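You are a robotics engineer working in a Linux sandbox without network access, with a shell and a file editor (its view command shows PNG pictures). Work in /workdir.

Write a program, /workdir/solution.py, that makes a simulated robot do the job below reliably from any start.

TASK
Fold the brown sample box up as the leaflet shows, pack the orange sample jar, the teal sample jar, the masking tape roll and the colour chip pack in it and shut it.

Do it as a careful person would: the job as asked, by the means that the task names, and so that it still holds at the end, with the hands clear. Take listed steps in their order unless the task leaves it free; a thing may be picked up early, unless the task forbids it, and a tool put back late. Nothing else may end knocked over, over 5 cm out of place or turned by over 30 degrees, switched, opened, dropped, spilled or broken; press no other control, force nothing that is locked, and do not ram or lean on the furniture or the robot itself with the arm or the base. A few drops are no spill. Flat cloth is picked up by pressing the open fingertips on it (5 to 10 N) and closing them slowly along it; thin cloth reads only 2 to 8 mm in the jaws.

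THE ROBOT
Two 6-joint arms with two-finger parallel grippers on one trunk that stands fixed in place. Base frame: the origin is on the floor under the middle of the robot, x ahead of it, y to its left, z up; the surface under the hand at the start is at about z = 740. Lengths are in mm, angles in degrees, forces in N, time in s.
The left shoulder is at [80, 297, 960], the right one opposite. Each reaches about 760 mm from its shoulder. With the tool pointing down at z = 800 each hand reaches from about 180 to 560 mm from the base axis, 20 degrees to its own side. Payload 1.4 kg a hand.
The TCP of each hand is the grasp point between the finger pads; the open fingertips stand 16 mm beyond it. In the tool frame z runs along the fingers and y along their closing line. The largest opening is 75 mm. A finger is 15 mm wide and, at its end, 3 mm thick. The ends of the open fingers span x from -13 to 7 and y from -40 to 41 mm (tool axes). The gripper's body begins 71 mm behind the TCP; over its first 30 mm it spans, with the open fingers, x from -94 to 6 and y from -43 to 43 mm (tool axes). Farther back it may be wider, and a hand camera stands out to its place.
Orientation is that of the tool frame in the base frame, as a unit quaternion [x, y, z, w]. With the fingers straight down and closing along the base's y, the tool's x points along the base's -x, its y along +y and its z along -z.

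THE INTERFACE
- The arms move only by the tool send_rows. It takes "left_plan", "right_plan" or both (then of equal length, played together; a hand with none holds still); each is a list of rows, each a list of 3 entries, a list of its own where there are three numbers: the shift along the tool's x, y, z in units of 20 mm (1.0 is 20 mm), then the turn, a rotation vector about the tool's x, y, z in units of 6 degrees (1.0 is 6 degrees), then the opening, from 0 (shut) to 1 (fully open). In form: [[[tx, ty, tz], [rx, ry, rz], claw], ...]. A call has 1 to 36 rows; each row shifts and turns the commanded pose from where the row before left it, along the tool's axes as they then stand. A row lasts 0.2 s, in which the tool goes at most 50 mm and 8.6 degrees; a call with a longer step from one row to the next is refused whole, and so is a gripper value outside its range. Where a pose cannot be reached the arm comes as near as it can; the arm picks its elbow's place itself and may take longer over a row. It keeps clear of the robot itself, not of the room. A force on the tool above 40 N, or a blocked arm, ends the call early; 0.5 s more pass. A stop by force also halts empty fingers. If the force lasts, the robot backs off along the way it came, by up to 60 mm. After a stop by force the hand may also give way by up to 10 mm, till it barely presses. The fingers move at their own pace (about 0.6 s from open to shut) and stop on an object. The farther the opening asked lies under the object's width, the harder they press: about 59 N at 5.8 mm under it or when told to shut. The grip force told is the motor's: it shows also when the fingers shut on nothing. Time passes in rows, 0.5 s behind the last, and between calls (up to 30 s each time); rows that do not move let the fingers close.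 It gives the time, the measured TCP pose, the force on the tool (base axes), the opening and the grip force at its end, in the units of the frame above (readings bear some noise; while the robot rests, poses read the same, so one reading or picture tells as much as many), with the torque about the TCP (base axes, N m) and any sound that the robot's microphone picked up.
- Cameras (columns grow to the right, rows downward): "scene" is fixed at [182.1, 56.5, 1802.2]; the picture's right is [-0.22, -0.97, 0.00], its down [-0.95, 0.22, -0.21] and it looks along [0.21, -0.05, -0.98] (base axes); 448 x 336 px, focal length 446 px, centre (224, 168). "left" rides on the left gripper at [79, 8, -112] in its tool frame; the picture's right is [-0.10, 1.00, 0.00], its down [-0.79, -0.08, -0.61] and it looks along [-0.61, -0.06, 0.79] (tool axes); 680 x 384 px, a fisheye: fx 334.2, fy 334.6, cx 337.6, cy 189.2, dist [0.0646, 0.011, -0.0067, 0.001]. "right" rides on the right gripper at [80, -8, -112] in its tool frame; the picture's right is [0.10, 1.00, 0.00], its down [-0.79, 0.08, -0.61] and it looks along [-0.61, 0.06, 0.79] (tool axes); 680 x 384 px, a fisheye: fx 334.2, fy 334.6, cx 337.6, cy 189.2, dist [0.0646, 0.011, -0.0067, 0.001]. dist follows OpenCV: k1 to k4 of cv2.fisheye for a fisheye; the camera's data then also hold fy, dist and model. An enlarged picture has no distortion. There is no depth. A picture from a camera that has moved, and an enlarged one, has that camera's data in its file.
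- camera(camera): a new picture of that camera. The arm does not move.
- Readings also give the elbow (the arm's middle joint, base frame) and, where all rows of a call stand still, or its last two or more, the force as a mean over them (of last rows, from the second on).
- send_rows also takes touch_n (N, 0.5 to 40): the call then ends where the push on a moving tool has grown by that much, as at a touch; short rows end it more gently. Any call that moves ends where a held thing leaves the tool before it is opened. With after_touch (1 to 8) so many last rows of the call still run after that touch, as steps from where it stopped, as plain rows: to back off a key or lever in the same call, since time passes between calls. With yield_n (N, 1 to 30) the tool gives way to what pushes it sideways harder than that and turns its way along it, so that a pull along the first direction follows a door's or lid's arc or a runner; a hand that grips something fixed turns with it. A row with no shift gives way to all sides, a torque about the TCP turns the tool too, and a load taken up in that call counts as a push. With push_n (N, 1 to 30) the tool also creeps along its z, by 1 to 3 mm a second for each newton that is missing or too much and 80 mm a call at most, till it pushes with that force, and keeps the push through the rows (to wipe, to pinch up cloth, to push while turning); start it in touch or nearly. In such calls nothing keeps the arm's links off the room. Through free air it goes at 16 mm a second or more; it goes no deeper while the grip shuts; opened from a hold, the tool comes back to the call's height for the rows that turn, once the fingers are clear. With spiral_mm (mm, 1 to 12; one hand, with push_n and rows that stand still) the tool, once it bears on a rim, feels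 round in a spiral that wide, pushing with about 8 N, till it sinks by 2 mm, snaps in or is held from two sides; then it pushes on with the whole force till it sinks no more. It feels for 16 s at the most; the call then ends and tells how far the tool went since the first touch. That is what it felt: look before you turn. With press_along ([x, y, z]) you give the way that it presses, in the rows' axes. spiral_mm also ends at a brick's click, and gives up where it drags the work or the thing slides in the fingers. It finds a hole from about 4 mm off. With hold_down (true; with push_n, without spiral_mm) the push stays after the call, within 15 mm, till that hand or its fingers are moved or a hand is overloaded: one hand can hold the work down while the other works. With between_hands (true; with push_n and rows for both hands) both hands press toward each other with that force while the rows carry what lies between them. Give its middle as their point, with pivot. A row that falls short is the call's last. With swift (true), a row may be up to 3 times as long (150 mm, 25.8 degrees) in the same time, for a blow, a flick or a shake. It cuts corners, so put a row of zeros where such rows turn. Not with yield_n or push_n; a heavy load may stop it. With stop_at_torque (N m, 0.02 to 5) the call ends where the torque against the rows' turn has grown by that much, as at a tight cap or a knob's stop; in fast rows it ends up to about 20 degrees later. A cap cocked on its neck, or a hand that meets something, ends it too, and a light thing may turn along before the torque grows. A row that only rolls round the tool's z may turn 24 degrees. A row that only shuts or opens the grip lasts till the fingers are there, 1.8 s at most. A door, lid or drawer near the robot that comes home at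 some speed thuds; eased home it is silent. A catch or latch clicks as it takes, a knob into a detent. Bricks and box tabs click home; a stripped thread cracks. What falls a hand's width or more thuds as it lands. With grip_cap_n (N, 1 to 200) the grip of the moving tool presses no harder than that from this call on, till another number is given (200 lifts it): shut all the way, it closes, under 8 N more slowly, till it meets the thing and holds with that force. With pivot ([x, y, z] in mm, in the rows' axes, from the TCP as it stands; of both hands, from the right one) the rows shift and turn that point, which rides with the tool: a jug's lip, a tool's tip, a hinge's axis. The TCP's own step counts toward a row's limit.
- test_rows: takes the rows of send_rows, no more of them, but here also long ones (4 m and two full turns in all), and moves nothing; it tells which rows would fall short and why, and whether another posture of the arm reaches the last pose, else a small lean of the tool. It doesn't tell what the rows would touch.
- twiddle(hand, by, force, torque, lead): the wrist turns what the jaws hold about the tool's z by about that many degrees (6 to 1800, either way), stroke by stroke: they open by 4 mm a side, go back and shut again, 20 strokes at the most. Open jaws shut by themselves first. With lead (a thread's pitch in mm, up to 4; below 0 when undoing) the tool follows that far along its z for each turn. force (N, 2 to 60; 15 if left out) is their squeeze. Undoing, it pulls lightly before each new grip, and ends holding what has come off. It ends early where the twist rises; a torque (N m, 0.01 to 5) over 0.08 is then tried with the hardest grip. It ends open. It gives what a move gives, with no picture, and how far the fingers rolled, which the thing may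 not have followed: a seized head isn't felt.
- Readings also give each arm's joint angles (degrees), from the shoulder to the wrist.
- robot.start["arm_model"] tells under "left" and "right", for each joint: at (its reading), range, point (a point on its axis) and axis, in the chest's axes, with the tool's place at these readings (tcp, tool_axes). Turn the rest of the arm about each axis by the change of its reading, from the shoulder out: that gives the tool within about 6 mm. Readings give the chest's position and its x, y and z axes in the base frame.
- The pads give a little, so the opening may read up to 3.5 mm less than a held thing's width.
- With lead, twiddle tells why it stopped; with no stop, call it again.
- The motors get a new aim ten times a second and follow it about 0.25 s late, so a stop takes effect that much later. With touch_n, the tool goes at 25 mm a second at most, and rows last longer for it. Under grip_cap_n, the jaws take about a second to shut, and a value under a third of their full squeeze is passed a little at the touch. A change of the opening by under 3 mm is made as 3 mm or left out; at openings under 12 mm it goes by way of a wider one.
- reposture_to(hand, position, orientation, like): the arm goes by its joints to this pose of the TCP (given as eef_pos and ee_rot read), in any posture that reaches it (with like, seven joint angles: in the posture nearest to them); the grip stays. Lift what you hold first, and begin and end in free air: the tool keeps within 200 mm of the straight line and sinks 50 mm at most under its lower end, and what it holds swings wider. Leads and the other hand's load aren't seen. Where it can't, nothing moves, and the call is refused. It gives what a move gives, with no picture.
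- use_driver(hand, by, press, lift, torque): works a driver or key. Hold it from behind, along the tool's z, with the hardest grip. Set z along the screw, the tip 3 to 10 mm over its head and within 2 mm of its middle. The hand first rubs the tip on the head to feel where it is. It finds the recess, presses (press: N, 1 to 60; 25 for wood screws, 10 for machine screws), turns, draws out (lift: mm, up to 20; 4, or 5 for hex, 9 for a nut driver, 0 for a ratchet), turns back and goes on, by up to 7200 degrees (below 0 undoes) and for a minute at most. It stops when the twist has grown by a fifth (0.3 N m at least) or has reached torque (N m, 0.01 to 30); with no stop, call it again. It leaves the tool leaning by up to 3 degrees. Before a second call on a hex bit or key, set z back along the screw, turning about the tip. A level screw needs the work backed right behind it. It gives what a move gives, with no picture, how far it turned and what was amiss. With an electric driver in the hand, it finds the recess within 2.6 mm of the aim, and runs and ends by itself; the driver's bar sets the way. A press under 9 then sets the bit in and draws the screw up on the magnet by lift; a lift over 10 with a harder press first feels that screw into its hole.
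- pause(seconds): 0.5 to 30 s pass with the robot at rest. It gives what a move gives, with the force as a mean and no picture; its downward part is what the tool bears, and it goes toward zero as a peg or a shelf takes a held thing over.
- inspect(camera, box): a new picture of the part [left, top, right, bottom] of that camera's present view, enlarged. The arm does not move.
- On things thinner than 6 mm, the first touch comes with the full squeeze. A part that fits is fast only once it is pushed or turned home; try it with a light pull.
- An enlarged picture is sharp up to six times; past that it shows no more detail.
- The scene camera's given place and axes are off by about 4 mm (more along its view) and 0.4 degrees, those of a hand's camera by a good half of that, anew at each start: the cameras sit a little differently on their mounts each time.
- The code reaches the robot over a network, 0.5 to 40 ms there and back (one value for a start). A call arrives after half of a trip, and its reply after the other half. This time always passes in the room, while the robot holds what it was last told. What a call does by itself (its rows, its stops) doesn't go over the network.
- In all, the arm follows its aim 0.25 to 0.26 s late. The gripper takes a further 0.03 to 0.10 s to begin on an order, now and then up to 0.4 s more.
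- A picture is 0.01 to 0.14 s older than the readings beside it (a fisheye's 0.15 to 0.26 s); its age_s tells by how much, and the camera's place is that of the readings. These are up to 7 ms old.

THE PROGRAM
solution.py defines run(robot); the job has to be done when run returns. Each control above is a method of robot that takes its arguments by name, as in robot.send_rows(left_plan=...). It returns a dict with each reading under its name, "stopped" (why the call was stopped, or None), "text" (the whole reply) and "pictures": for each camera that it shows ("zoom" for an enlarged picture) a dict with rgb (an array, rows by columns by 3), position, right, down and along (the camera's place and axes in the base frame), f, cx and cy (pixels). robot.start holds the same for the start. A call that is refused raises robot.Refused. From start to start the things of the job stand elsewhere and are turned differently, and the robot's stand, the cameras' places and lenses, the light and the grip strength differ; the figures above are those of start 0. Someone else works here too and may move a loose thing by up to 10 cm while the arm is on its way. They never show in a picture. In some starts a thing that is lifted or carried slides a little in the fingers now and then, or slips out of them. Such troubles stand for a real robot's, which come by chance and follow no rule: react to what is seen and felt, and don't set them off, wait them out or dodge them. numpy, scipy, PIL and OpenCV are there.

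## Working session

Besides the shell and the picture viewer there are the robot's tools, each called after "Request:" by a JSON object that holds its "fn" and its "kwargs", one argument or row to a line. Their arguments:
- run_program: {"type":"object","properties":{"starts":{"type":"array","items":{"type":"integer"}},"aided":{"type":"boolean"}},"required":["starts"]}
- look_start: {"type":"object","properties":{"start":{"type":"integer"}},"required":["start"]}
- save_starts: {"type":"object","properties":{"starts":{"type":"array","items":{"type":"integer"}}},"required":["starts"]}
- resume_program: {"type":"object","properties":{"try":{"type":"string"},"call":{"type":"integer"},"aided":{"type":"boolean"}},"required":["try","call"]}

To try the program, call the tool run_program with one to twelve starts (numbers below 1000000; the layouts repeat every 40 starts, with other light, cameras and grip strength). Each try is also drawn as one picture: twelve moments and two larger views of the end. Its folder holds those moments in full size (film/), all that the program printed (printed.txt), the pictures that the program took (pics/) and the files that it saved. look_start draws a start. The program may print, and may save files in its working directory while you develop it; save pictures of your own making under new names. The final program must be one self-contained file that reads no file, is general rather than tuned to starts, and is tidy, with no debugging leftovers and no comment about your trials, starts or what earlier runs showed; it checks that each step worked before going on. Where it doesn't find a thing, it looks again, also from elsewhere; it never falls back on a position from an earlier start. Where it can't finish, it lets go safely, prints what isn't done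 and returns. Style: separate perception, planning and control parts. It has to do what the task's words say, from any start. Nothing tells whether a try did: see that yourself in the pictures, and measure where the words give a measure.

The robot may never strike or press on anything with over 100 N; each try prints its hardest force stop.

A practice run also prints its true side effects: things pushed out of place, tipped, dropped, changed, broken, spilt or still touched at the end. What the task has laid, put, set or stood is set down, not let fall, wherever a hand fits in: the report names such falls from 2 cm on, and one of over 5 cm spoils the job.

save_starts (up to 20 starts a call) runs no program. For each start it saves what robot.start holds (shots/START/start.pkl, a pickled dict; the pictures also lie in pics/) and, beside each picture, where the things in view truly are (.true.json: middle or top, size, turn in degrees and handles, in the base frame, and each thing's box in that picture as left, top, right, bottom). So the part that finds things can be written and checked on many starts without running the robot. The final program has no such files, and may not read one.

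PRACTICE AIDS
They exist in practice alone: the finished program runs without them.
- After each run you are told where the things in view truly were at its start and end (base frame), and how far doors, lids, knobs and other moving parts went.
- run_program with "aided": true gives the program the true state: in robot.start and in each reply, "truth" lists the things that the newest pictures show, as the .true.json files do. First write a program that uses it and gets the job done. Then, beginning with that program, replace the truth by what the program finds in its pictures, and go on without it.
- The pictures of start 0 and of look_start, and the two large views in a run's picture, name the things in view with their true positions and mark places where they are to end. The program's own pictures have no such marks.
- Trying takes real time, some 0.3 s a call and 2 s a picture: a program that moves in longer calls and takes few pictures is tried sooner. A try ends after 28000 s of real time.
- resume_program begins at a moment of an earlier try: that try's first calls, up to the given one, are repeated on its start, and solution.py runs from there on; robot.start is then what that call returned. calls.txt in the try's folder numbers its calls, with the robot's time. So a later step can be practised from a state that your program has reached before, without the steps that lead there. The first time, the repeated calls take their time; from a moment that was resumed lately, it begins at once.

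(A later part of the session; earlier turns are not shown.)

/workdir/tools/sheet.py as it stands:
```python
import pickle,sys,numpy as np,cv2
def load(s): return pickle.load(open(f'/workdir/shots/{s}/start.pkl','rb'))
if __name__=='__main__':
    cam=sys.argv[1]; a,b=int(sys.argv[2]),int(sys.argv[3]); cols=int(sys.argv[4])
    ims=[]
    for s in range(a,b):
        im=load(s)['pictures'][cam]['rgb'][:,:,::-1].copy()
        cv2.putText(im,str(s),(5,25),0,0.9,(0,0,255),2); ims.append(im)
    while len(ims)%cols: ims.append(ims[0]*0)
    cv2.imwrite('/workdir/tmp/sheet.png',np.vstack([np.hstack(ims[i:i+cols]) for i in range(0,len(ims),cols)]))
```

View /workdir/runs/112_start497/film.png

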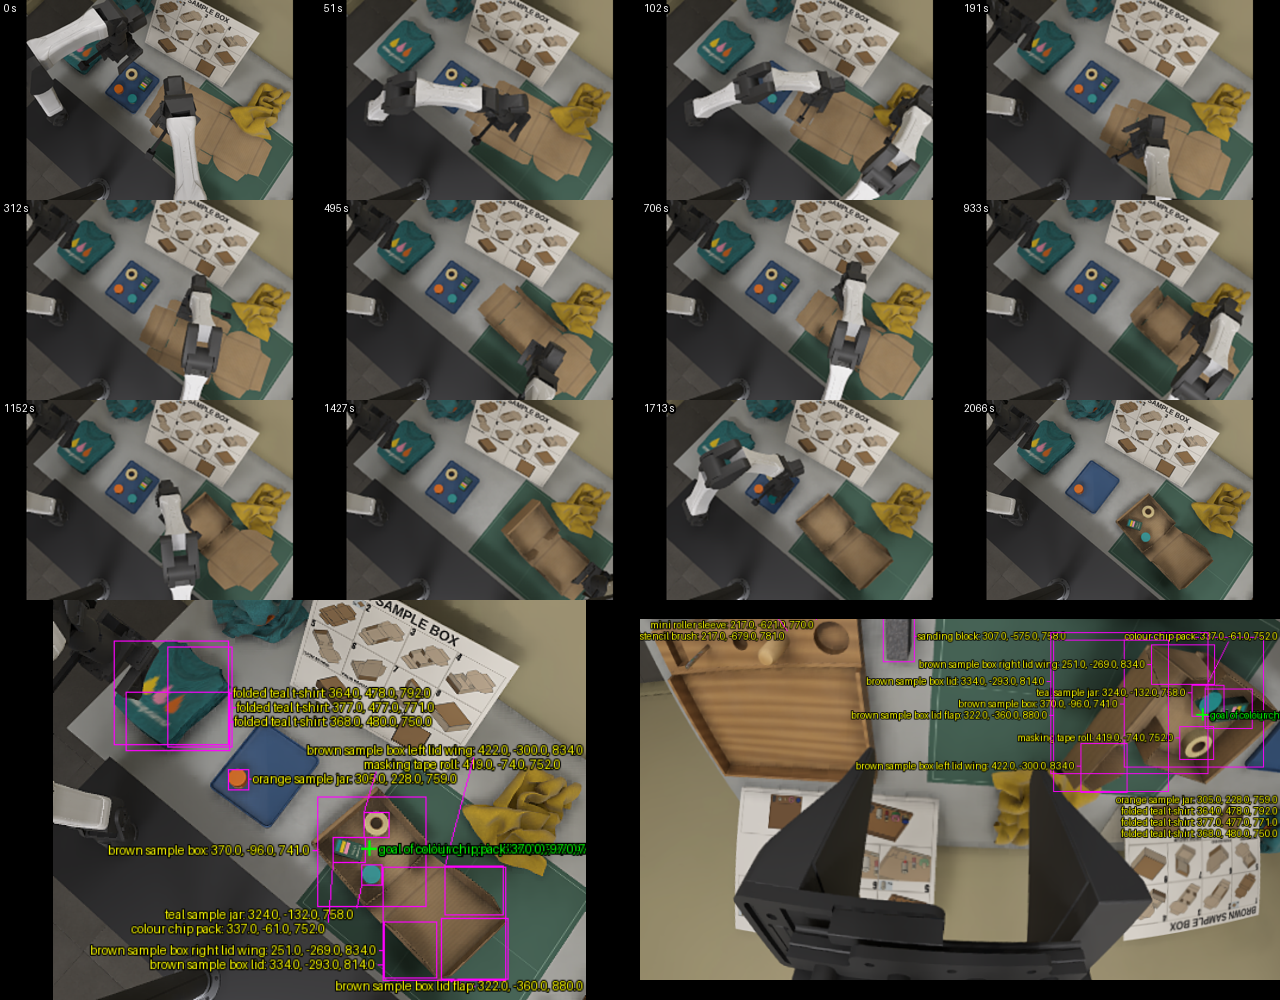

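```bash
cd /workdir; cat fin/f_job.py
```

```text
# ---------------------------------------------------------------- the job

ROUGH_TURNS = ((0, 0, 0), (55, 0, 20), (-55, 0, -20), (0, -25, 0), (0, 20, 0))
FINE_TURNS = ((0, 0, 35), (0, 0, -35), (90, 0, -30), (-90, 0, 30), (90, 15, 20), (-90, 15, -20), (20, -20, 0))
FRONT_EAR_TRIES = ((80, 146), (80, 146), (80, 149), (80, 152), (75, None))
BACK_EAR_TRIES = ((84.5, 147), (84.5, 150), (84, 153), (84, 155), (81, None))


class Job:
    def __init__(self, robot):
        self.rig = Rig(robot)
        self.arms = self.rig.arms
        self.box = self.table = None
        self.things = things_to_pack()

    # ------------------------------------------------------------ moving and looking

    def other(self, hand):
        return self.arms['left' if hand == 'right' else 'right']

    def go(self, hand, T, jaws=OPEN):
        """Takes a hand through free air to a pose; false if it was stopped on the way."""
        arm = self.arms[hand]
        self.rig.anchor(hand)
        try:
            self.rig.perform(hand, route(arm, self.box, T, None if arm.load else jaws))
        except Stopped:
            self.withdraw(hand)
            return False
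        self.rig.anchor(hand)
        return True

    def park(self, hand):
        if gap(self.arms[hand].goal.T, PARK[hand])[0] > 30:
            self.go(hand, PARK[hand])

    def withdraw(self, hand):
        """Stops pressing, lets go of the box and backs away."""
        arm = self.arms[hand]
        for aside in (0, 30, 30):
            T = arm.at
            with contextlib.suppress(Stopped):
                return self.rig.perform(hand, Move(T, lead=0, jaws=None if arm.load else min(arm.width + 20, OPEN)),
                                        Move(eased(hand, pose(30 * Z + aside * SIDE[hand] * Y) @ T @ pose(-40 * Z)), stride=15))
        raise Failure(f'the {hand} hand is caught')

    def rating(self, plan):
        return plan.rating(self.arms[plan.hand].calibration.offset)

    def best(self, plans):
        return max(plans, key=self.rating)

    def act(self, planner, *arguments, shares=(0.55, 0.47, 0.4)):
        """Carries out the best of a planner's plans, after a last look from where it begins, and gives it if that worked.

        `shares` are those of the box's marks that have to show in that look, try by try.
        """
        for least in shares:
            plan = self.best(planner(self.box, *arguments))
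            hand, arm = plan.hand, self.arms[plan.hand]
            if plan.room(arm.calibration.offset) < -2:
                raise Failure(f'the {hand} arm cannot reach the box where it lies')
            if plan.shortfall > 9:
                break
            if self.go(hand, plan.steps[0].T, plan.steps[0].jaws):
                fit = Sight(self.rig.look(hand)).align(self.box)
                if len(fit.found) < 20:
                    return self.carry_out(plan)
                if fit.share() > least:
                    plan.shift(fit.box.B @ inv(self.box.B))
                    return self.carry_out(plan)
            if least == shares[-1] or not self.observe(hand):
                break
        return None

    def carry_out(self, plan):
        try:
            self.rig.perform(plan.hand, *plan.moves)
        except Stopped:
            self.withdraw(plan.hand)
            return None
        self.box = self.box.changed(**plan.outcome)
        return plan

    def work(self, forecast, planner, *arguments):
        """Acts, after moving the box if it lies badly for that."""
        self.make_room(lambda box: [planner(box, *arguments)], forecast)
        return self.act(planner, *arguments)

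    def relocate(self, box):
        """Notes a new place of the box on the table, and so of the things that lie in it."""
        B = box_pose(*box.place)
        for thing in self.things:
            if thing.T is not None and thing.lies_in(self.box):
                thing.T = B @ inv(self.box.B) @ thing.T
        self.box = self.box.changed(B)

    def observe(self, hand, *loose, **ranges):
        """Measures the box's place and its loose creases; after a picture that is unclear or surprises, also from elsewhere.

        Only while the other hand holds the box may it stay unseen; then this gives false.
        """
        arm, used, earlier, seen, angles = self.arms[hand], [], [], [], {}
        held = self.other(hand).goal.wrench.any()
        loose = list(dict.fromkeys([*ranges, *loose, *['back', 'lid'] * self.box.rocked]))
        way = lambda T: unit(apply(T, arm.calibration.mount[:3, 3]) - self.box.at(0, 0))
        for attempt in range(5):
            if attempt == 2 and not earlier and not held:
                self.overlook()
            looks = plan_looks(arm, self.box, self.other(hand), loose)
            looks = [T for T in looks if all(way(T) @ way(U) < cos(25) for U in used)] or looks[attempt:]
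            if not looks:
                break
            used.append(looks[0])
            self.go(hand, looks[0])
            sight = Sight(self.rig.look(hand))
            fit = sight.locate(self.box, loose, ranges, earlier, held)
            if fit.firm:
                steady = gap(fit.box.B, self.box.B)[1] < 5
                self.box = self.box.changed(rocked=fit.box.rocked)
                self.relocate(fit.box)
                earlier.append((sight, fit.box.B))
                seen.append([fit.box.angles[name] for name in ranges])
                clear = {name: fit.box.angles[name] for name in loose if fit.spread(name) < 3 and fit.share(name) > 0.5}
                expected = (all(abs(fit.box.angles[name] - self.box.angles[name]) < 10 for name in ranges)
                            and all(name in clear for name in list(ranges)[:1]))
                angles.update({name: clear[name] for name in clear if expected or len(earlier) > 1 or name not in ranges})
                if steady and (expected or all(name in angles for name in ranges)) or len(earlier) == 3:
                    break
        if not earlier and not held:
            raise Failure('the box could not be made out')
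        agreed = {name: np.median(values) for name, values in zip(ranges, zip(*seen)) if len(values) > 1 and np.ptp(values) < 8}
        self.box = self.box.changed(swings=(), **{**agreed, **angles})
        return bool(earlier)

    def overview(self):
        """The scene camera's picture with both hands out of the way."""
        for hand in SIDE:
            self.park(hand)
        return self.rig.look('scene')

    def overlook(self):
        """Finds the box anew with the scene camera."""
        sight = Sight(self.overview())
        self.relocate(sight.seek_place(sight.seek_place(self.box, 200, 50, 4), 15, 5, 1.5))

    def calibrate(self, hand, turns, doubt):
        """Looks at the flat blank with the wrist turned in several ways."""
        arm, views = self.arms[hand], []
        calibration = arm.calibration
        calibration.begin(self.box, doubt)
        for turn in turns:
            known = len(calibration.samples)
            for T in plan_looks(arm, self.box, self.other(hand), turns=[turn], heights=(100, 130) if known > 1 else (160,))[:1]:
                self.go(hand, T)
                views.append(self.rig.look(hand))
                if not known:
                    views[-1].balance(self.box)
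                sight = Sight(views[-1])
                fit = sight.locate_flat(self.box, known < 2)
                if fit.share() < 0.6:
                    fit = sight.locate_flat(self.box, known >= 2)
                if fit.share() > 0.6:
                    if known > 2 and gap(fit.box.B, self.box.B)[0] > 20:
                        calibration.begin(fit.box, 20)
                    self.box = calibration.add(views[-1], fit)
                    arm.goal = Step(arm.at)
        return calibration.revise(views)

    def make_room(self, now, soon=lambda box: []):
        """Moves the box, if need be, to where the arms can do all that one forecast lists, and much of another."""
        turnable = max(self.box.angles['near'], self.box.angles['far']) > 60
        for _ in range(3):
            B = choose_place(self.box, self.table, now(self.box), soon(self.box), self.arms, turnable)
            if B is None:
                return
            self.release('left')
            self.release('right', park=False)
            if self.act(plan_carry if turnable else plan_drag, B):
                self.relocate(Box(B))
            self.observe('right', 'near', 'far')

    def rest_on(self, name):
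        """Rocks the box till a panel is on the table: with its back wall half up, it rests on that as well as on its base."""
        for tries_left in (3, 2, 1, 0):
            if self.box.rocked == ('back' in lineage(name)):
                return
            if tries_left:
                self.work(lambda box: [], plan_rock)
                self.observe('right', 'back', 'lid')
        raise Failure(f'the box would not rest with its {name} on the table')

    def release(self, hand, park=True):
        arm = self.arms[hand]
        if arm.at[2, 3] < TABLE + 75 or arm.goal.wrench.any():
            self.withdraw(hand)
        if park:
            self.park(hand)

    def let_go(self):
        for hand in (*SIDE, *SIDE):
            with contextlib.suppress(Failure):
                self.release(hand)

    # ------------------------------------------------------------ the steps

    def draw_out(self):
        """If much of the cloth lies on the blank, the right hand holds it up while the left one slides the blank from under it."""
        over = self.table.cloth[self.box.covers(self.table.cloth)]
        B = choose_place(self.box, self.table, forecast_walls(self.box), [], self.arms, False) if len(over) * GRID ** 2 > 4500 else None
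        if B is None or self.rating(self.best(plan_drag(self.box, B, 'left'))) < 0:
            return
        self.calibrate('left', ROUGH_TURNS, 2)
        self.park('left')
        for spot in over[np.argsort(np.linalg.norm(over - over.mean(0), axis=1))[[0, len(over) // 8, len(over) // 4]]]:
            lift = self.best(plan_lift_cloth(self.box, np.r_[spot, TABLE + CARD]))
            if self.go('right', lift.steps[0].T, lift.steps[0].jaws) and self.carry_out(lift) and self.arms['right'].width > 1:
                try:
                    if self.act(plan_drag, B, 'left'):
                        self.relocate(Box(B))
                    self.park('left')
                finally:
                    self.rig.perform('right', *lift.later)
                return self.observe('right')

    def map_table(self, views, scenes):
        """Maps the table from the right hand's and the scene camera's pictures; if they do not suffice, the hand looks round."""
        arm = self.arms['right']
        for spot in ((0, 330), (0, 220), (-60, -250), (-60, 0)):
            with contextlib.suppress(Failure):
                return Table(arm.calibration.revise(views) + scenes)
            for yaw in (0, 60):
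                T = look_pose(arm, self.box, self.box.at(*spot), (yaw, 0, 0), (220, 160))
                if T is not None and self.go('right', T):
                    views.append(self.rig.look('right'))
        return Table(views + scenes)

    def survey(self):
        self.box = find_blank(self.rig.scene)
        self.park('left')
        views = self.calibrate('right', ROUGH_TURNS, 12)
        if len(self.arms['right'].calibration.samples) < 3:
            self.box = find_blank(self.overview())
            views += self.calibrate('right', ROUGH_TURNS, 12)
        scene = self.overview()
        scene.balance(self.box)
        self.rig.scene.cast = scene.cast
        self.table = self.map_table(views, [self.rig.scene, scene])
        self.draw_out()
        self.make_room(forecast_walls, lambda box: [plan_crease(box, 'near')])
        self.calibrate('right', FINE_TURNS, 5)
        self.table = self.map_table(views, [self.rig.scene, scene])
        self.park('right')
        self.calibrate('left', ROUGH_TURNS + FINE_TURNS[:4], 2)
        self.park('left')
        if min(len(arm.calibration.samples) for arm in self.arms.values()) < 4:
            raise Failure('the blank could not be made out')
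        self.observe('right')

    def stand(self, forecast, name, least, held):
        """Folds a panel that lies on the table until it rests at an angle."""
        pinches = itertools.cycle(PINCHES)
        for _ in range(10):
            angle = self.box.angles[name]
            if angle >= least:
                return
            self.rest_on(PANELS[name][0])
            if angle < 12:
                self.work(forecast, plan_crease, name, next(pinches))
            elif angle < 45 or held < 135:
                self.work(forecast, plan_stand, name, held)
            elif self.work(forecast, plan_overfold, name, held):
                held, least = held + 6, least - 1.5
            self.observe('right', *branch(name), **{name: (-4, 112)})
        if self.box.angles[name] < least - 4:
            raise Failure(f'the {name} panel would not stay up')

    def fold_sides(self):
        for side in ('far', 'near'):
            self.stand(forecast_walls, side, 86, 148)

    def fold_ear(self, ear):
        """A back ear has to rest well in: if it juts out over the back wall's crease, it blocks that wall."""
        for least, held in BACK_EAR_TRIES if 'back' in ear else FRONT_EAR_TRIES:
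            self.observe('right', *branch(PANELS[ear][0]), **{ear: (-44, 120)})
            if self.box.angles[ear] >= least:
                return
            if held:
                self.work(forecast_ears, plan_ear, ear, held)
        raise Failure(f'the {ear} would not stay in')

    def fold_ears(self):
        self.stand(forecast_ears, 'inner', 12, 43)
        for ear in EARS:
            self.fold_ear(ear)

    def pinned(self, planner, *arguments):
        """The left hand acts while the right one holds the box down."""
        self.park('right')
        self.observe('left')
        self.park('left')
        return self.act(plan_pin) and self.act(planner, *arguments)

    def press_home(self, held):
        """The right hand presses the doubled wall down. If the left one holds it, that lets it slide into the slots."""
        self.release('right', park=False)
        lock = self.act(plan_lock, shares=(0.5,))
        if not lock:
            return
        with contextlib.suppress(Stopped):
            for index in range(1, 4):
                if held:
                    self.rig.perform('left', held.later[index])
                self.rig.perform('right', lock.later[index])
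                if held:
                    self.rig.perform('left', held.later[0])
                if self.rig.clicks >= 2:
                    break
                self.rig.perform('right', lock.later[0])
            self.rig.perform('right', lock.later[-1])

    def fold_front(self):
        """Raises the front wall, rolls it over the ears and presses it till both of its tabs have clicked."""
        for radius in (76, 68, 84, 72, 80, 64, 76):
            if self.box.angles['front'] < 38:
                self.make_room(lambda box: [plan_pin(box), plan_raise_front(box)], forecast_front)
                self.pinned(plan_raise_front, radius)
            elif self.box.angles['front'] < 80 or self.box.angles['inner'] < 150:
                self.make_room(forecast_front)
                held = self.pinned(plan_roll_over)
                if held:
                    self.press_home(held)
            else:
                self.make_room(lambda box: [plan_lock(box)])
                self.press_home(None)
            self.release('right', park=False)
            self.release('left')
            if self.rig.clicks >= 2:
                self.box = self.box.changed(**DOUBLED)
                return self.observe('right')
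            self.observe('right', *EARS[:2], front=(0, 68), inner=(0, 136))
        raise Failure('the front wall did not lock')

    def raise_back(self):
        """Creases the back wall up to the ears; till the lid is shut, it springs half way back."""
        for _ in range(4):
            self.rest_on('base')
            self.make_room(forecast_lid)
            self.park('right')
            self.observe('left')
            hold = self.act(plan_hold)
            if hold and self.arms['left'].width > 4:
                self.observe('right', 'lid', 'flap', 'back')
                push = self.act(plan_push_lid)
                if push:
                    self.swing_lid(hold, push)
            self.release('left')
            self.observe('right', 'flap', back=(0, 80), lid=(-5, 40))
            if self.box.angles['back'] > 33:
                return
            if self.box.angles['back'] < 21:
                for ear in EARS[2:]:
                    self.fold_ear(ear)
        raise Failure('the back wall would not stay up')

    def swing_lid(self, hold, push):
        """The left hand tips the box so that the right one gets under the lid, and then holds it down against that hand's push."""
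        self.box = self.box.changed(back=40)
        try:
            self.rig.perform('left', hold.later[0])
            self.rig.perform('right', push.later[0])
            self.rig.perform('left', *hold.later[1:])
            self.rig.perform('right', *push.later[1:])
        except Stopped:
            self.withdraw('right')

    def fold_wings(self):
        for wing in ('far wing', 'near wing'):
            self.stand(forecast_wings, wing, 86.5, 149)

    def fold_flap(self):
        self.stand(forecast_wings, 'flap', 48, 100)

    def notice(self, hand, things, middle, reach):
        """Takes a picture from where a hand is, notes where it shows things, and gives those."""
        view, seen = self.rig.look(hand), []
        for thing in things:
            merit, T = seek_thing(view, thing, self.box, middle, reach)
            if merit > 0.55:
                thing.T = T
                seen.append(thing)
        return seen

    def find(self, thing):
        """Looks for a thing where it was last, on the tray, in the box, and where the scene camera suggests."""
        tray = np.r_[self.table.tray.mean(0), TABLE]
        places = [tray, self.box.at(0, 0)] if thing.T is None else [thing.T[:3, 3], tray, self.box.at(0, 0)]
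        for yaw in (0, 70, -70):
            for place in places:
                poses = ((hand, look_pose(arm, self.box, place, (yaw, 0, 0), (150, 100, 200))) for hand, arm in self.arms.items())
                for hand, T in itertools.islice(((hand, T) for hand, T in poses if T is not None), 1):
                    self.park(self.other(hand).hand)
                    self.go(hand, T)
                    if thing in self.notice(hand, [each for each in self.things if each is thing or each.T is None], place, 160):
                        return
            places = [seek_thing(self.overview(), thing, self.box, (tray + self.box.at(0, 0)) / 2, 330)[1][:3, 3], *places[:3]]
        raise Failure(f'the {thing.name} was not found')

    def grips(self, thing):
        """The best plan to pick a thing up for each hand and pitch."""
        others = [other for other in self.things if other is not thing]
        return {(hand, pitch): self.best(plan_pick(self.box, self.table, hand, thing, pitch, others))
                for hand in SIDE for pitch in PITCHES}

    def forecast_packing(self, box, things):
        for thing in things:
            ratings = {grip: self.rating(plan) for grip, plan in self.grips(thing).items()}
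            yield [plan for (hand, pitch), rating in ratings.items() if rating >= min(3, max(ratings.values()))
                   for plan in plan_place(box, hand, thing, pitch, ())]

    def transfer(self, thing):
        """Picks a thing up, unless it is no longer where it was, and sets it down in the box; true if it is still in sight.

        The hands see places a little differently, so one that is already over the thing is favoured.
        """
        others, grips, seen = [other for other in self.things if other is not thing], self.grips(thing), thing.T
        placing = lambda hand, pitch: self.best(plan_place(self.box, hand, thing, pitch, others))
        favour = {hand: 6 * (gap(arm.at, seen)[0] < 125) for hand, arm in self.arms.items()}
        hand, pitch = max(grips, key=lambda grip: min(self.rating(grips[grip]), self.rating(placing(*grip))) + favour[grip[0]])
        arm, plan = self.arms[hand], grips[hand, pitch]
        self.park(self.other(hand).hand)
        if not (self.go(hand, plan.steps[0].T, plan.steps[0].jaws) and self.notice(hand, [thing], seen[:3, 3], 50)):
            return False
        plan.shift(thing.T @ inv(seen))
        if max(gap(seen, thing.T)) > 25 or plan.room(arm.calibration.offset) < -4:
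            return True
        if not self.carry_out(plan):
            return False
        if not EMPTY < arm.width < thing.width + 1.5:
            self.withdraw(hand)
            return False
        arm.load, thing.fell = thing, False
        try:
            self.rig.perform(hand, *plan.later)
            for _ in range(3):
                placed = arm.load and self.act(plan_place, hand, thing, pitch, others)
                if placed:
                    self.relocate(placed.box)
        except (Dropped, Stopped):
            pass
        finally:
            if arm.load:
                self.go(hand, plan.steps[0].T)
                self.rig.perform(hand, *set_down(thing, plan.steps[2].T)[1:])
        thing.T = pose([*apply(arm.at, TIP * Z)[:2], TABLE + CARD])
        return bool(self.notice(hand, [thing], thing.T[:3, 3], 60))

    def packed(self, thing):
        """A thing that fell into the box still has to be set down in its spot, if the fingers fit round it."""
        return thing.lies_in(self.box) and not (thing.fell and max(map(self.rating, self.grips(thing).values())) > 0)

    def pack(self):
        self.rest_on('base')
        for thing in self.things:
            if thing.T is None:
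                self.find(thing)
        for index, thing in enumerate(self.things):
            for _ in range(5):
                if self.packed(thing):
                    break
                self.make_room(lambda box: self.forecast_packing(box, self.things[index:]))
                if not self.transfer(thing):
                    self.find(thing)
        self.park('left')
        self.observe('right')
        self.notice('right', self.things, self.box.at(0, 0), 80)
        for thing in self.things:
            if not thing.lies_in(self.box):
                raise Failure(f'the {thing.name} could not be put in the box')

    def watch_wedge(self):
        """Gives the left fingertips' place in the box's frame, as that hand's camera shows it."""
        fit = Sight(self.rig.look('left')).locate(self.box, ['lid', 'flap'], {'lid': (50, 86), 'flap': (40, 115)})
        if fit.share() < 0.4:
            raise Stopped('the tuck flap could not be made out')
        self.box = fit.box
        return apply(inv(fit.box.B) @ self.arms['left'].at, TIP * Z)

    def tuck_flap(self):
        """With the lid held ajar, the left hand bends the tuck flap in and comes down on top of the front wall."""
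        frame, aim, force = self.box, np.array([125, 66.0]), 0
        self.rig.perform('left', Move(wedge(frame, 143, 70)))
        for _ in range(10):
            self.rig.perform('left', Move(wedge(frame, *aim, force), stride=6))
            _, v, z = self.watch_wedge()
            if v < 78.5:
                return self.rig.perform('left', Move(wedge(frame, aim[0], aim[1] + 55 - z, force + 1, 4), lead=0))
            ahead = np.clip(v - 88, min(v - 76, 12), 22) * (z > 60 or v > 112)
            aim += [-ahead, 64 - z]
            force = np.interp(v - ahead, (76, 105), (4, 0))
        raise Stopped('the tuck flap would not go in')

    def dip_flap(self, dips):
        """Presses the lid till the tuck flap has slid down the left fingers into the box."""
        for dip in dips:
            self.rig.perform('right', dip)
            if self.arms['right'].lag < 3:
                return
        raise Stopped('the tuck flap would not slide down')

    def close_lid(self, left, right):
        """The left hand is the box's backstop and the flap's guide while the right one folds the lid down."""
        arm, (steady, *dips, press, leave, reopen) = self.arms['left'], right.later
        if self.arms['right'].lag > 7:
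            return self.rig.perform('right', reopen)
        self.rig.perform('right', steady)
        self.box, v = left.box.changed(back=90, lid=90 - AJAR), left.box.B[:3, 1]
        stop = arm.goal
        self.rig.perform('left', Move(stop.T, lead=0), Move(pose(35 * v + 10 * Z) @ stop.T))
        try:
            self.tuck_flap()
            self.dip_flap(dips)
        except Stopped:
            self.rig.perform('left', Move(wedge(left.box, 143, 70), Step(pose(35 * v + 10 * Z) @ stop.T, stop.jaws), stop, stride=12))
            return self.rig.perform('right', reopen)
        T = arm.at
        self.rig.perform('left', Move(pose(8 * v + 8 * Z) @ T, pose(25 * v + 50 * Z) @ T, stride=6))
        self.rig.perform('right', press, leave)

    def spread_sides(self):
        """A side that leans in keeps the lid's wing from passing it."""
        for side in ('far', 'near'):
            self.act(plan_spread, side)
        self.observe('right', 'near', 'far')

    def shut(self):
        """Only the tuck flap's grip on the front wall keeps the lid down, so a lid that stays nearly shut needs just a push."""
        for attempt in range(5):
            if self.box.angles['flap'] < 30:
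                raise Failure('the tuck flap was bent back')
            nearly = self.box.opening < 18
            if nearly:
                self.act(plan_press_lid)
            else:
                self.make_room(forecast_closing)
                if attempt:
                    self.spread_sides()
                self.park('right')
                left = self.act(plan_backstop)
                right = left and self.act(plan_lower_lid)
                if right:
                    with contextlib.suppress(Stopped):
                        self.close_lid(left, right)
                    self.box = self.box.changed(**SHUT)
            self.box = self.box.changed(swings=LID_SWINGS)
            self.let_go()
            self.observe('right', back=(30, 94), lid=(0, 100), flap=(-6, 94))
            if self.box.opening < (8 if nearly else 2) and self.box.angles['flap'] > 30:
                return
        raise Failure('the lid would not stay shut')

    def steps(self):
        return [(self.survey, 'finding the blank'), (self.fold_sides, 'folding the sides up'),
                (self.fold_ears, 'folding the ears in'), (self.fold_front, 'locking the front wall'),
                (self.raise_back, 'raising the back wall'), (self.fold_wings, 'folding the wings'),
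                (self.fold_flap, 'folding the tuck flap'), (self.pack, 'packing the things'), (self.shut, 'shutting the lid')]

    def attempt(self, step):
        """Does a step; if it fails, lets go and takes it up again from what the pictures then show."""
        for _ in range(2):
            with contextlib.suppress(Failure):
                return step()
            self.let_go()
            if self.table:
                self.observe('right', *(name for name in HINGES if name != 'top'))
        step()


def run(robot):
    job = Job(robot)
    steps = job.steps()
    for index, (step, _) in enumerate(steps):
        try:
            job.attempt(step)
        except Failure as failure:
            print(f'Stopped because {failure}. Not done: ' + ', '.join(name for _, name in steps[index:]) + '.')
            break
    job.let_go()
```

```bash
cd /workdir; awk '$2>1600' runs/112_start497/calls.txt | awk '{printf "%s:%s:%s  ", $1,$2,$4} END{print ""}'; ls runs/112_start497/pics | grep png | tail -50 | tr '\n' ' '
```

```text
770:1601.7:send_rows  771:1607.5:send_rows  772:1608.9:pause  773:1608.9:camera  774:1613.7:send_rows  775:1615.1:pause  776:1615.1:camera  777:1627.2:send_rows  778:1628.6:pause  779:1628.6:camera  780:1633.4:send_rows  781:1634.8:pause  782:1634.8:camera  783:1647.2:send_rows  784:1648.6:pause  785:1648.6:camera  786:1653.4:send_rows  787:1654.8:pause  788:1654.8:camera  789:1666.4:send_rows  790:1667.8:pause  791:1667.8:camera  792:1672.6:send_rows  793:1674.0:pause  794:1674.0:camera  795:1686.5:send_rows  796:1687.8:pause  797:1687.8:camera  798:1692.7:send_rows  799:1694.1:pause  800:1694.1:camera  801:1701.9:send_rows  802:1703.3:pause  803:1703.3:camera  804:1704.0:send_rows  805:1705.6:send_rows  806:1706.5:send_rows  807:1707.4:send_rows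  808:1709.1:send_rows  809:1710.0:send_rows  810:1712.9:send_rows  811:1714.2:send_rows  812:1717.9:send_rows  813:1719.3:pause  814:1719.3:camera  815:1720.0:send_rows  816:1722.2:send_rows  817:1723.1:send_rows  818:1723.8:send_rows  819:1724.7:send_rows  820:1726.4:send_rows  821:1727.8:pause  822:1727.8:camera  823:1737.3:send_rows  824:1738.7:pause  825:1738.7:camera  826:1739.4:send_rows  827:1741.1:send_rows  828:1742.6:send_rows  829:1745.0:send_rows  830:1746.3:send_rows  831:1750.1:send_rows  832:1751.5:pause  833:1751.5:camera  834:1752.3:send_rows  835:1754.4:send_rows  836:1755.3:send_rows  837:1756.2:send_rows  838:1756.9:send_rows  839:1757.8:send_rows  840:1759.8:send_rows  841:1761.2:pause  842:1761.2:camera  843:1770.5:send_rows  844:1771.7:send_rows  845:1773.2:pause  846:1773.2:camera  847:1774.2:send_rows  848:1775.9:send_rows  849:1776.8:send_rows  850:1777.7:send_rows  851:1778.6:send_rows  852:1780.1:send_rows  853:1781.0:send_rows  854:1782.0:send_rows  855:1782.9:send_rows  856:1785.8:send_rows  857:1787.1:send_rows  858:1791.5:send_rows  859:1792.9:pause  860:1792.9:camera  861:1793.7:send_rows  862:1795.8:send_rows  863:1796.7:send_rows  864:1797.6:send_rows  865:1798.5:send_rows  866:1799.2:send_rows  867:1800.2:send_rows  868:1802.1:send_rows  869:1803.5:pause  870:1803.5:camera  871:1810.5:send_rows  872:1816.1:send_rows  873:1817.5:pause  874:1817.5:camera  875:1819.0:pause  876:1819.0:camera  877:1825.0:send_rows  878:1829.6:send_rows  879:1831.0:pause  880:1831.0:camera  881:1841.9:send_rows  882:1847.7:send_rows  883:1849.1:pause  884:1849.1:camera  885:1853.9:send_rows  886:1855.3:pause  887:1855.3:camera  888:1866.3:send_rows  889:1867.7:pause  890:1867.7:camera  891:1872.5:send_rows  892:1873.9:pause  893:1873.9:camera  894:1884.8:send_rows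  895:1886.2:pause  896:1886.2:camera  897:1891.0:send_rows  898:1892.4:pause  899:1892.4:camera  900:1903.2:send_rows  901:1904.6:pause  902:1904.6:camera  903:1909.4:send_rows  904:1910.8:pause  905:1910.8:camera  906:1922.0:send_rows  907:1923.4:pause  908:1923.4:camera  909:1928.2:send_rows  910:1929.6:pause  911:1929.6:camera  912:1932.6:send_rows  913:1937.2:send_rows  914:1938.6:pause  915:1938.6:camera  916:1940.1:pause  917:1940.1:camera  918:1944.8:send_rows  919:1949.4:send_rows  920:1950.8:pause  921:1950.8:camera  922:1961.5:send_rows  923:1967.3:send_rows  924:1968.7:pause  925:1968.7:camera  926:1973.5:send_rows  927:1974.9:pause  928:1974.9:camera  929:1985.8:send_rows  930:1987.2:pause  931:1987.2:camera  932:1992.0:send_rows  933:1993.4:pause  934:1993.4:camera  935:2004.2:send_rows  936:2005.6:pause  937:2005.6:camera  938:2010.4:send_rows  939:2011.8:pause  940:2011.8:camera  941:2022.8:send_rows  942:2024.2:pause  943:2024.3:camera  944:2029.0:send_rows  945:2030.5:pause  946:2030.5:camera  947:2041.4:send_rows  948:2042.8:pause  949:2042.8:camera  950:2047.6:send_rows  951:2049.0:pause  952:2049.0:camera  953:2051.9:send_rows  954:2057.3:send_rows  955:2058.7:pause  956:2058.7:camera  957:2060.2:pause  958:2060.2:camera  959:2066.0:send_rows  
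759_right.png 777_right.png 780_right.png 794_right.png 798_left.png 801_left.png 805_left.png 808_scene.png 811_left.png 815_right.png 828_right.png 832_left.png 835_left.png 839_left.png 842_left.png 845_left.png 848_left.png 851_left.png 854_left.png 857_left.png 860_left.png 863_left.png 875_left.png 883_left.png 886_left.png 894_left.png 903_left.png 907_left.png 921_left.png 932_left.png 936_right.png 938_right.png 942_right.png 946_left.png 949_left.png 952_left.png 955_left.png 958_left.png 961_left.png 965_left.png 968_left.png 971_left.png 974_left.png 978_right.png 980_right.png 984_right.png 988_left.png 991_left.png 994_left.png 997_left.png 
```

```bash
cd /workdir; cat tmp/sheet.py; python3 tmp/sheet.py runs/112_start497 832 835 839 842 845 848
```

```text
import sys,cv2,glob,numpy as np
d=sys.argv[1]; ims=[]
for n in sys.argv[2:]:
    dd,n=(n.split(':') if ':' in n else (d,n))
    f=glob.glob(f'/workdir/runs/{dd}/pics/{int(n):03d}_*.png')[0]
    im=cv2.resize(cv2.imread(f),(420,237),interpolation=cv2.INTER_AREA); cv2.putText(im,dd[-3:]+':'+n,(4,16),0,0.55,(0,255,255),2); ims.append(im)
while len(ims)%3: ims.append(ims[0]*0)
cv2.imwrite('/workdir/tmp/s.png',np.vstack([np.hstack(ims[i:i+3]) for i in range(0,len(ims),3)]))Traceback (most recent call last):
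  File "/workdir/tmp/sheet.py", line 5, in <module>
    f=glob.glob(f'/workdir/runs/{dd}/pics/{int(n):03d}_*.png')[0]
      ~~~~~~~~~~~~~~~~~~~~~~~~~~~~~~~~~~~~~~~~~~~~~~~~~~~~~~~~^^^
IndexError: list index out of range
```

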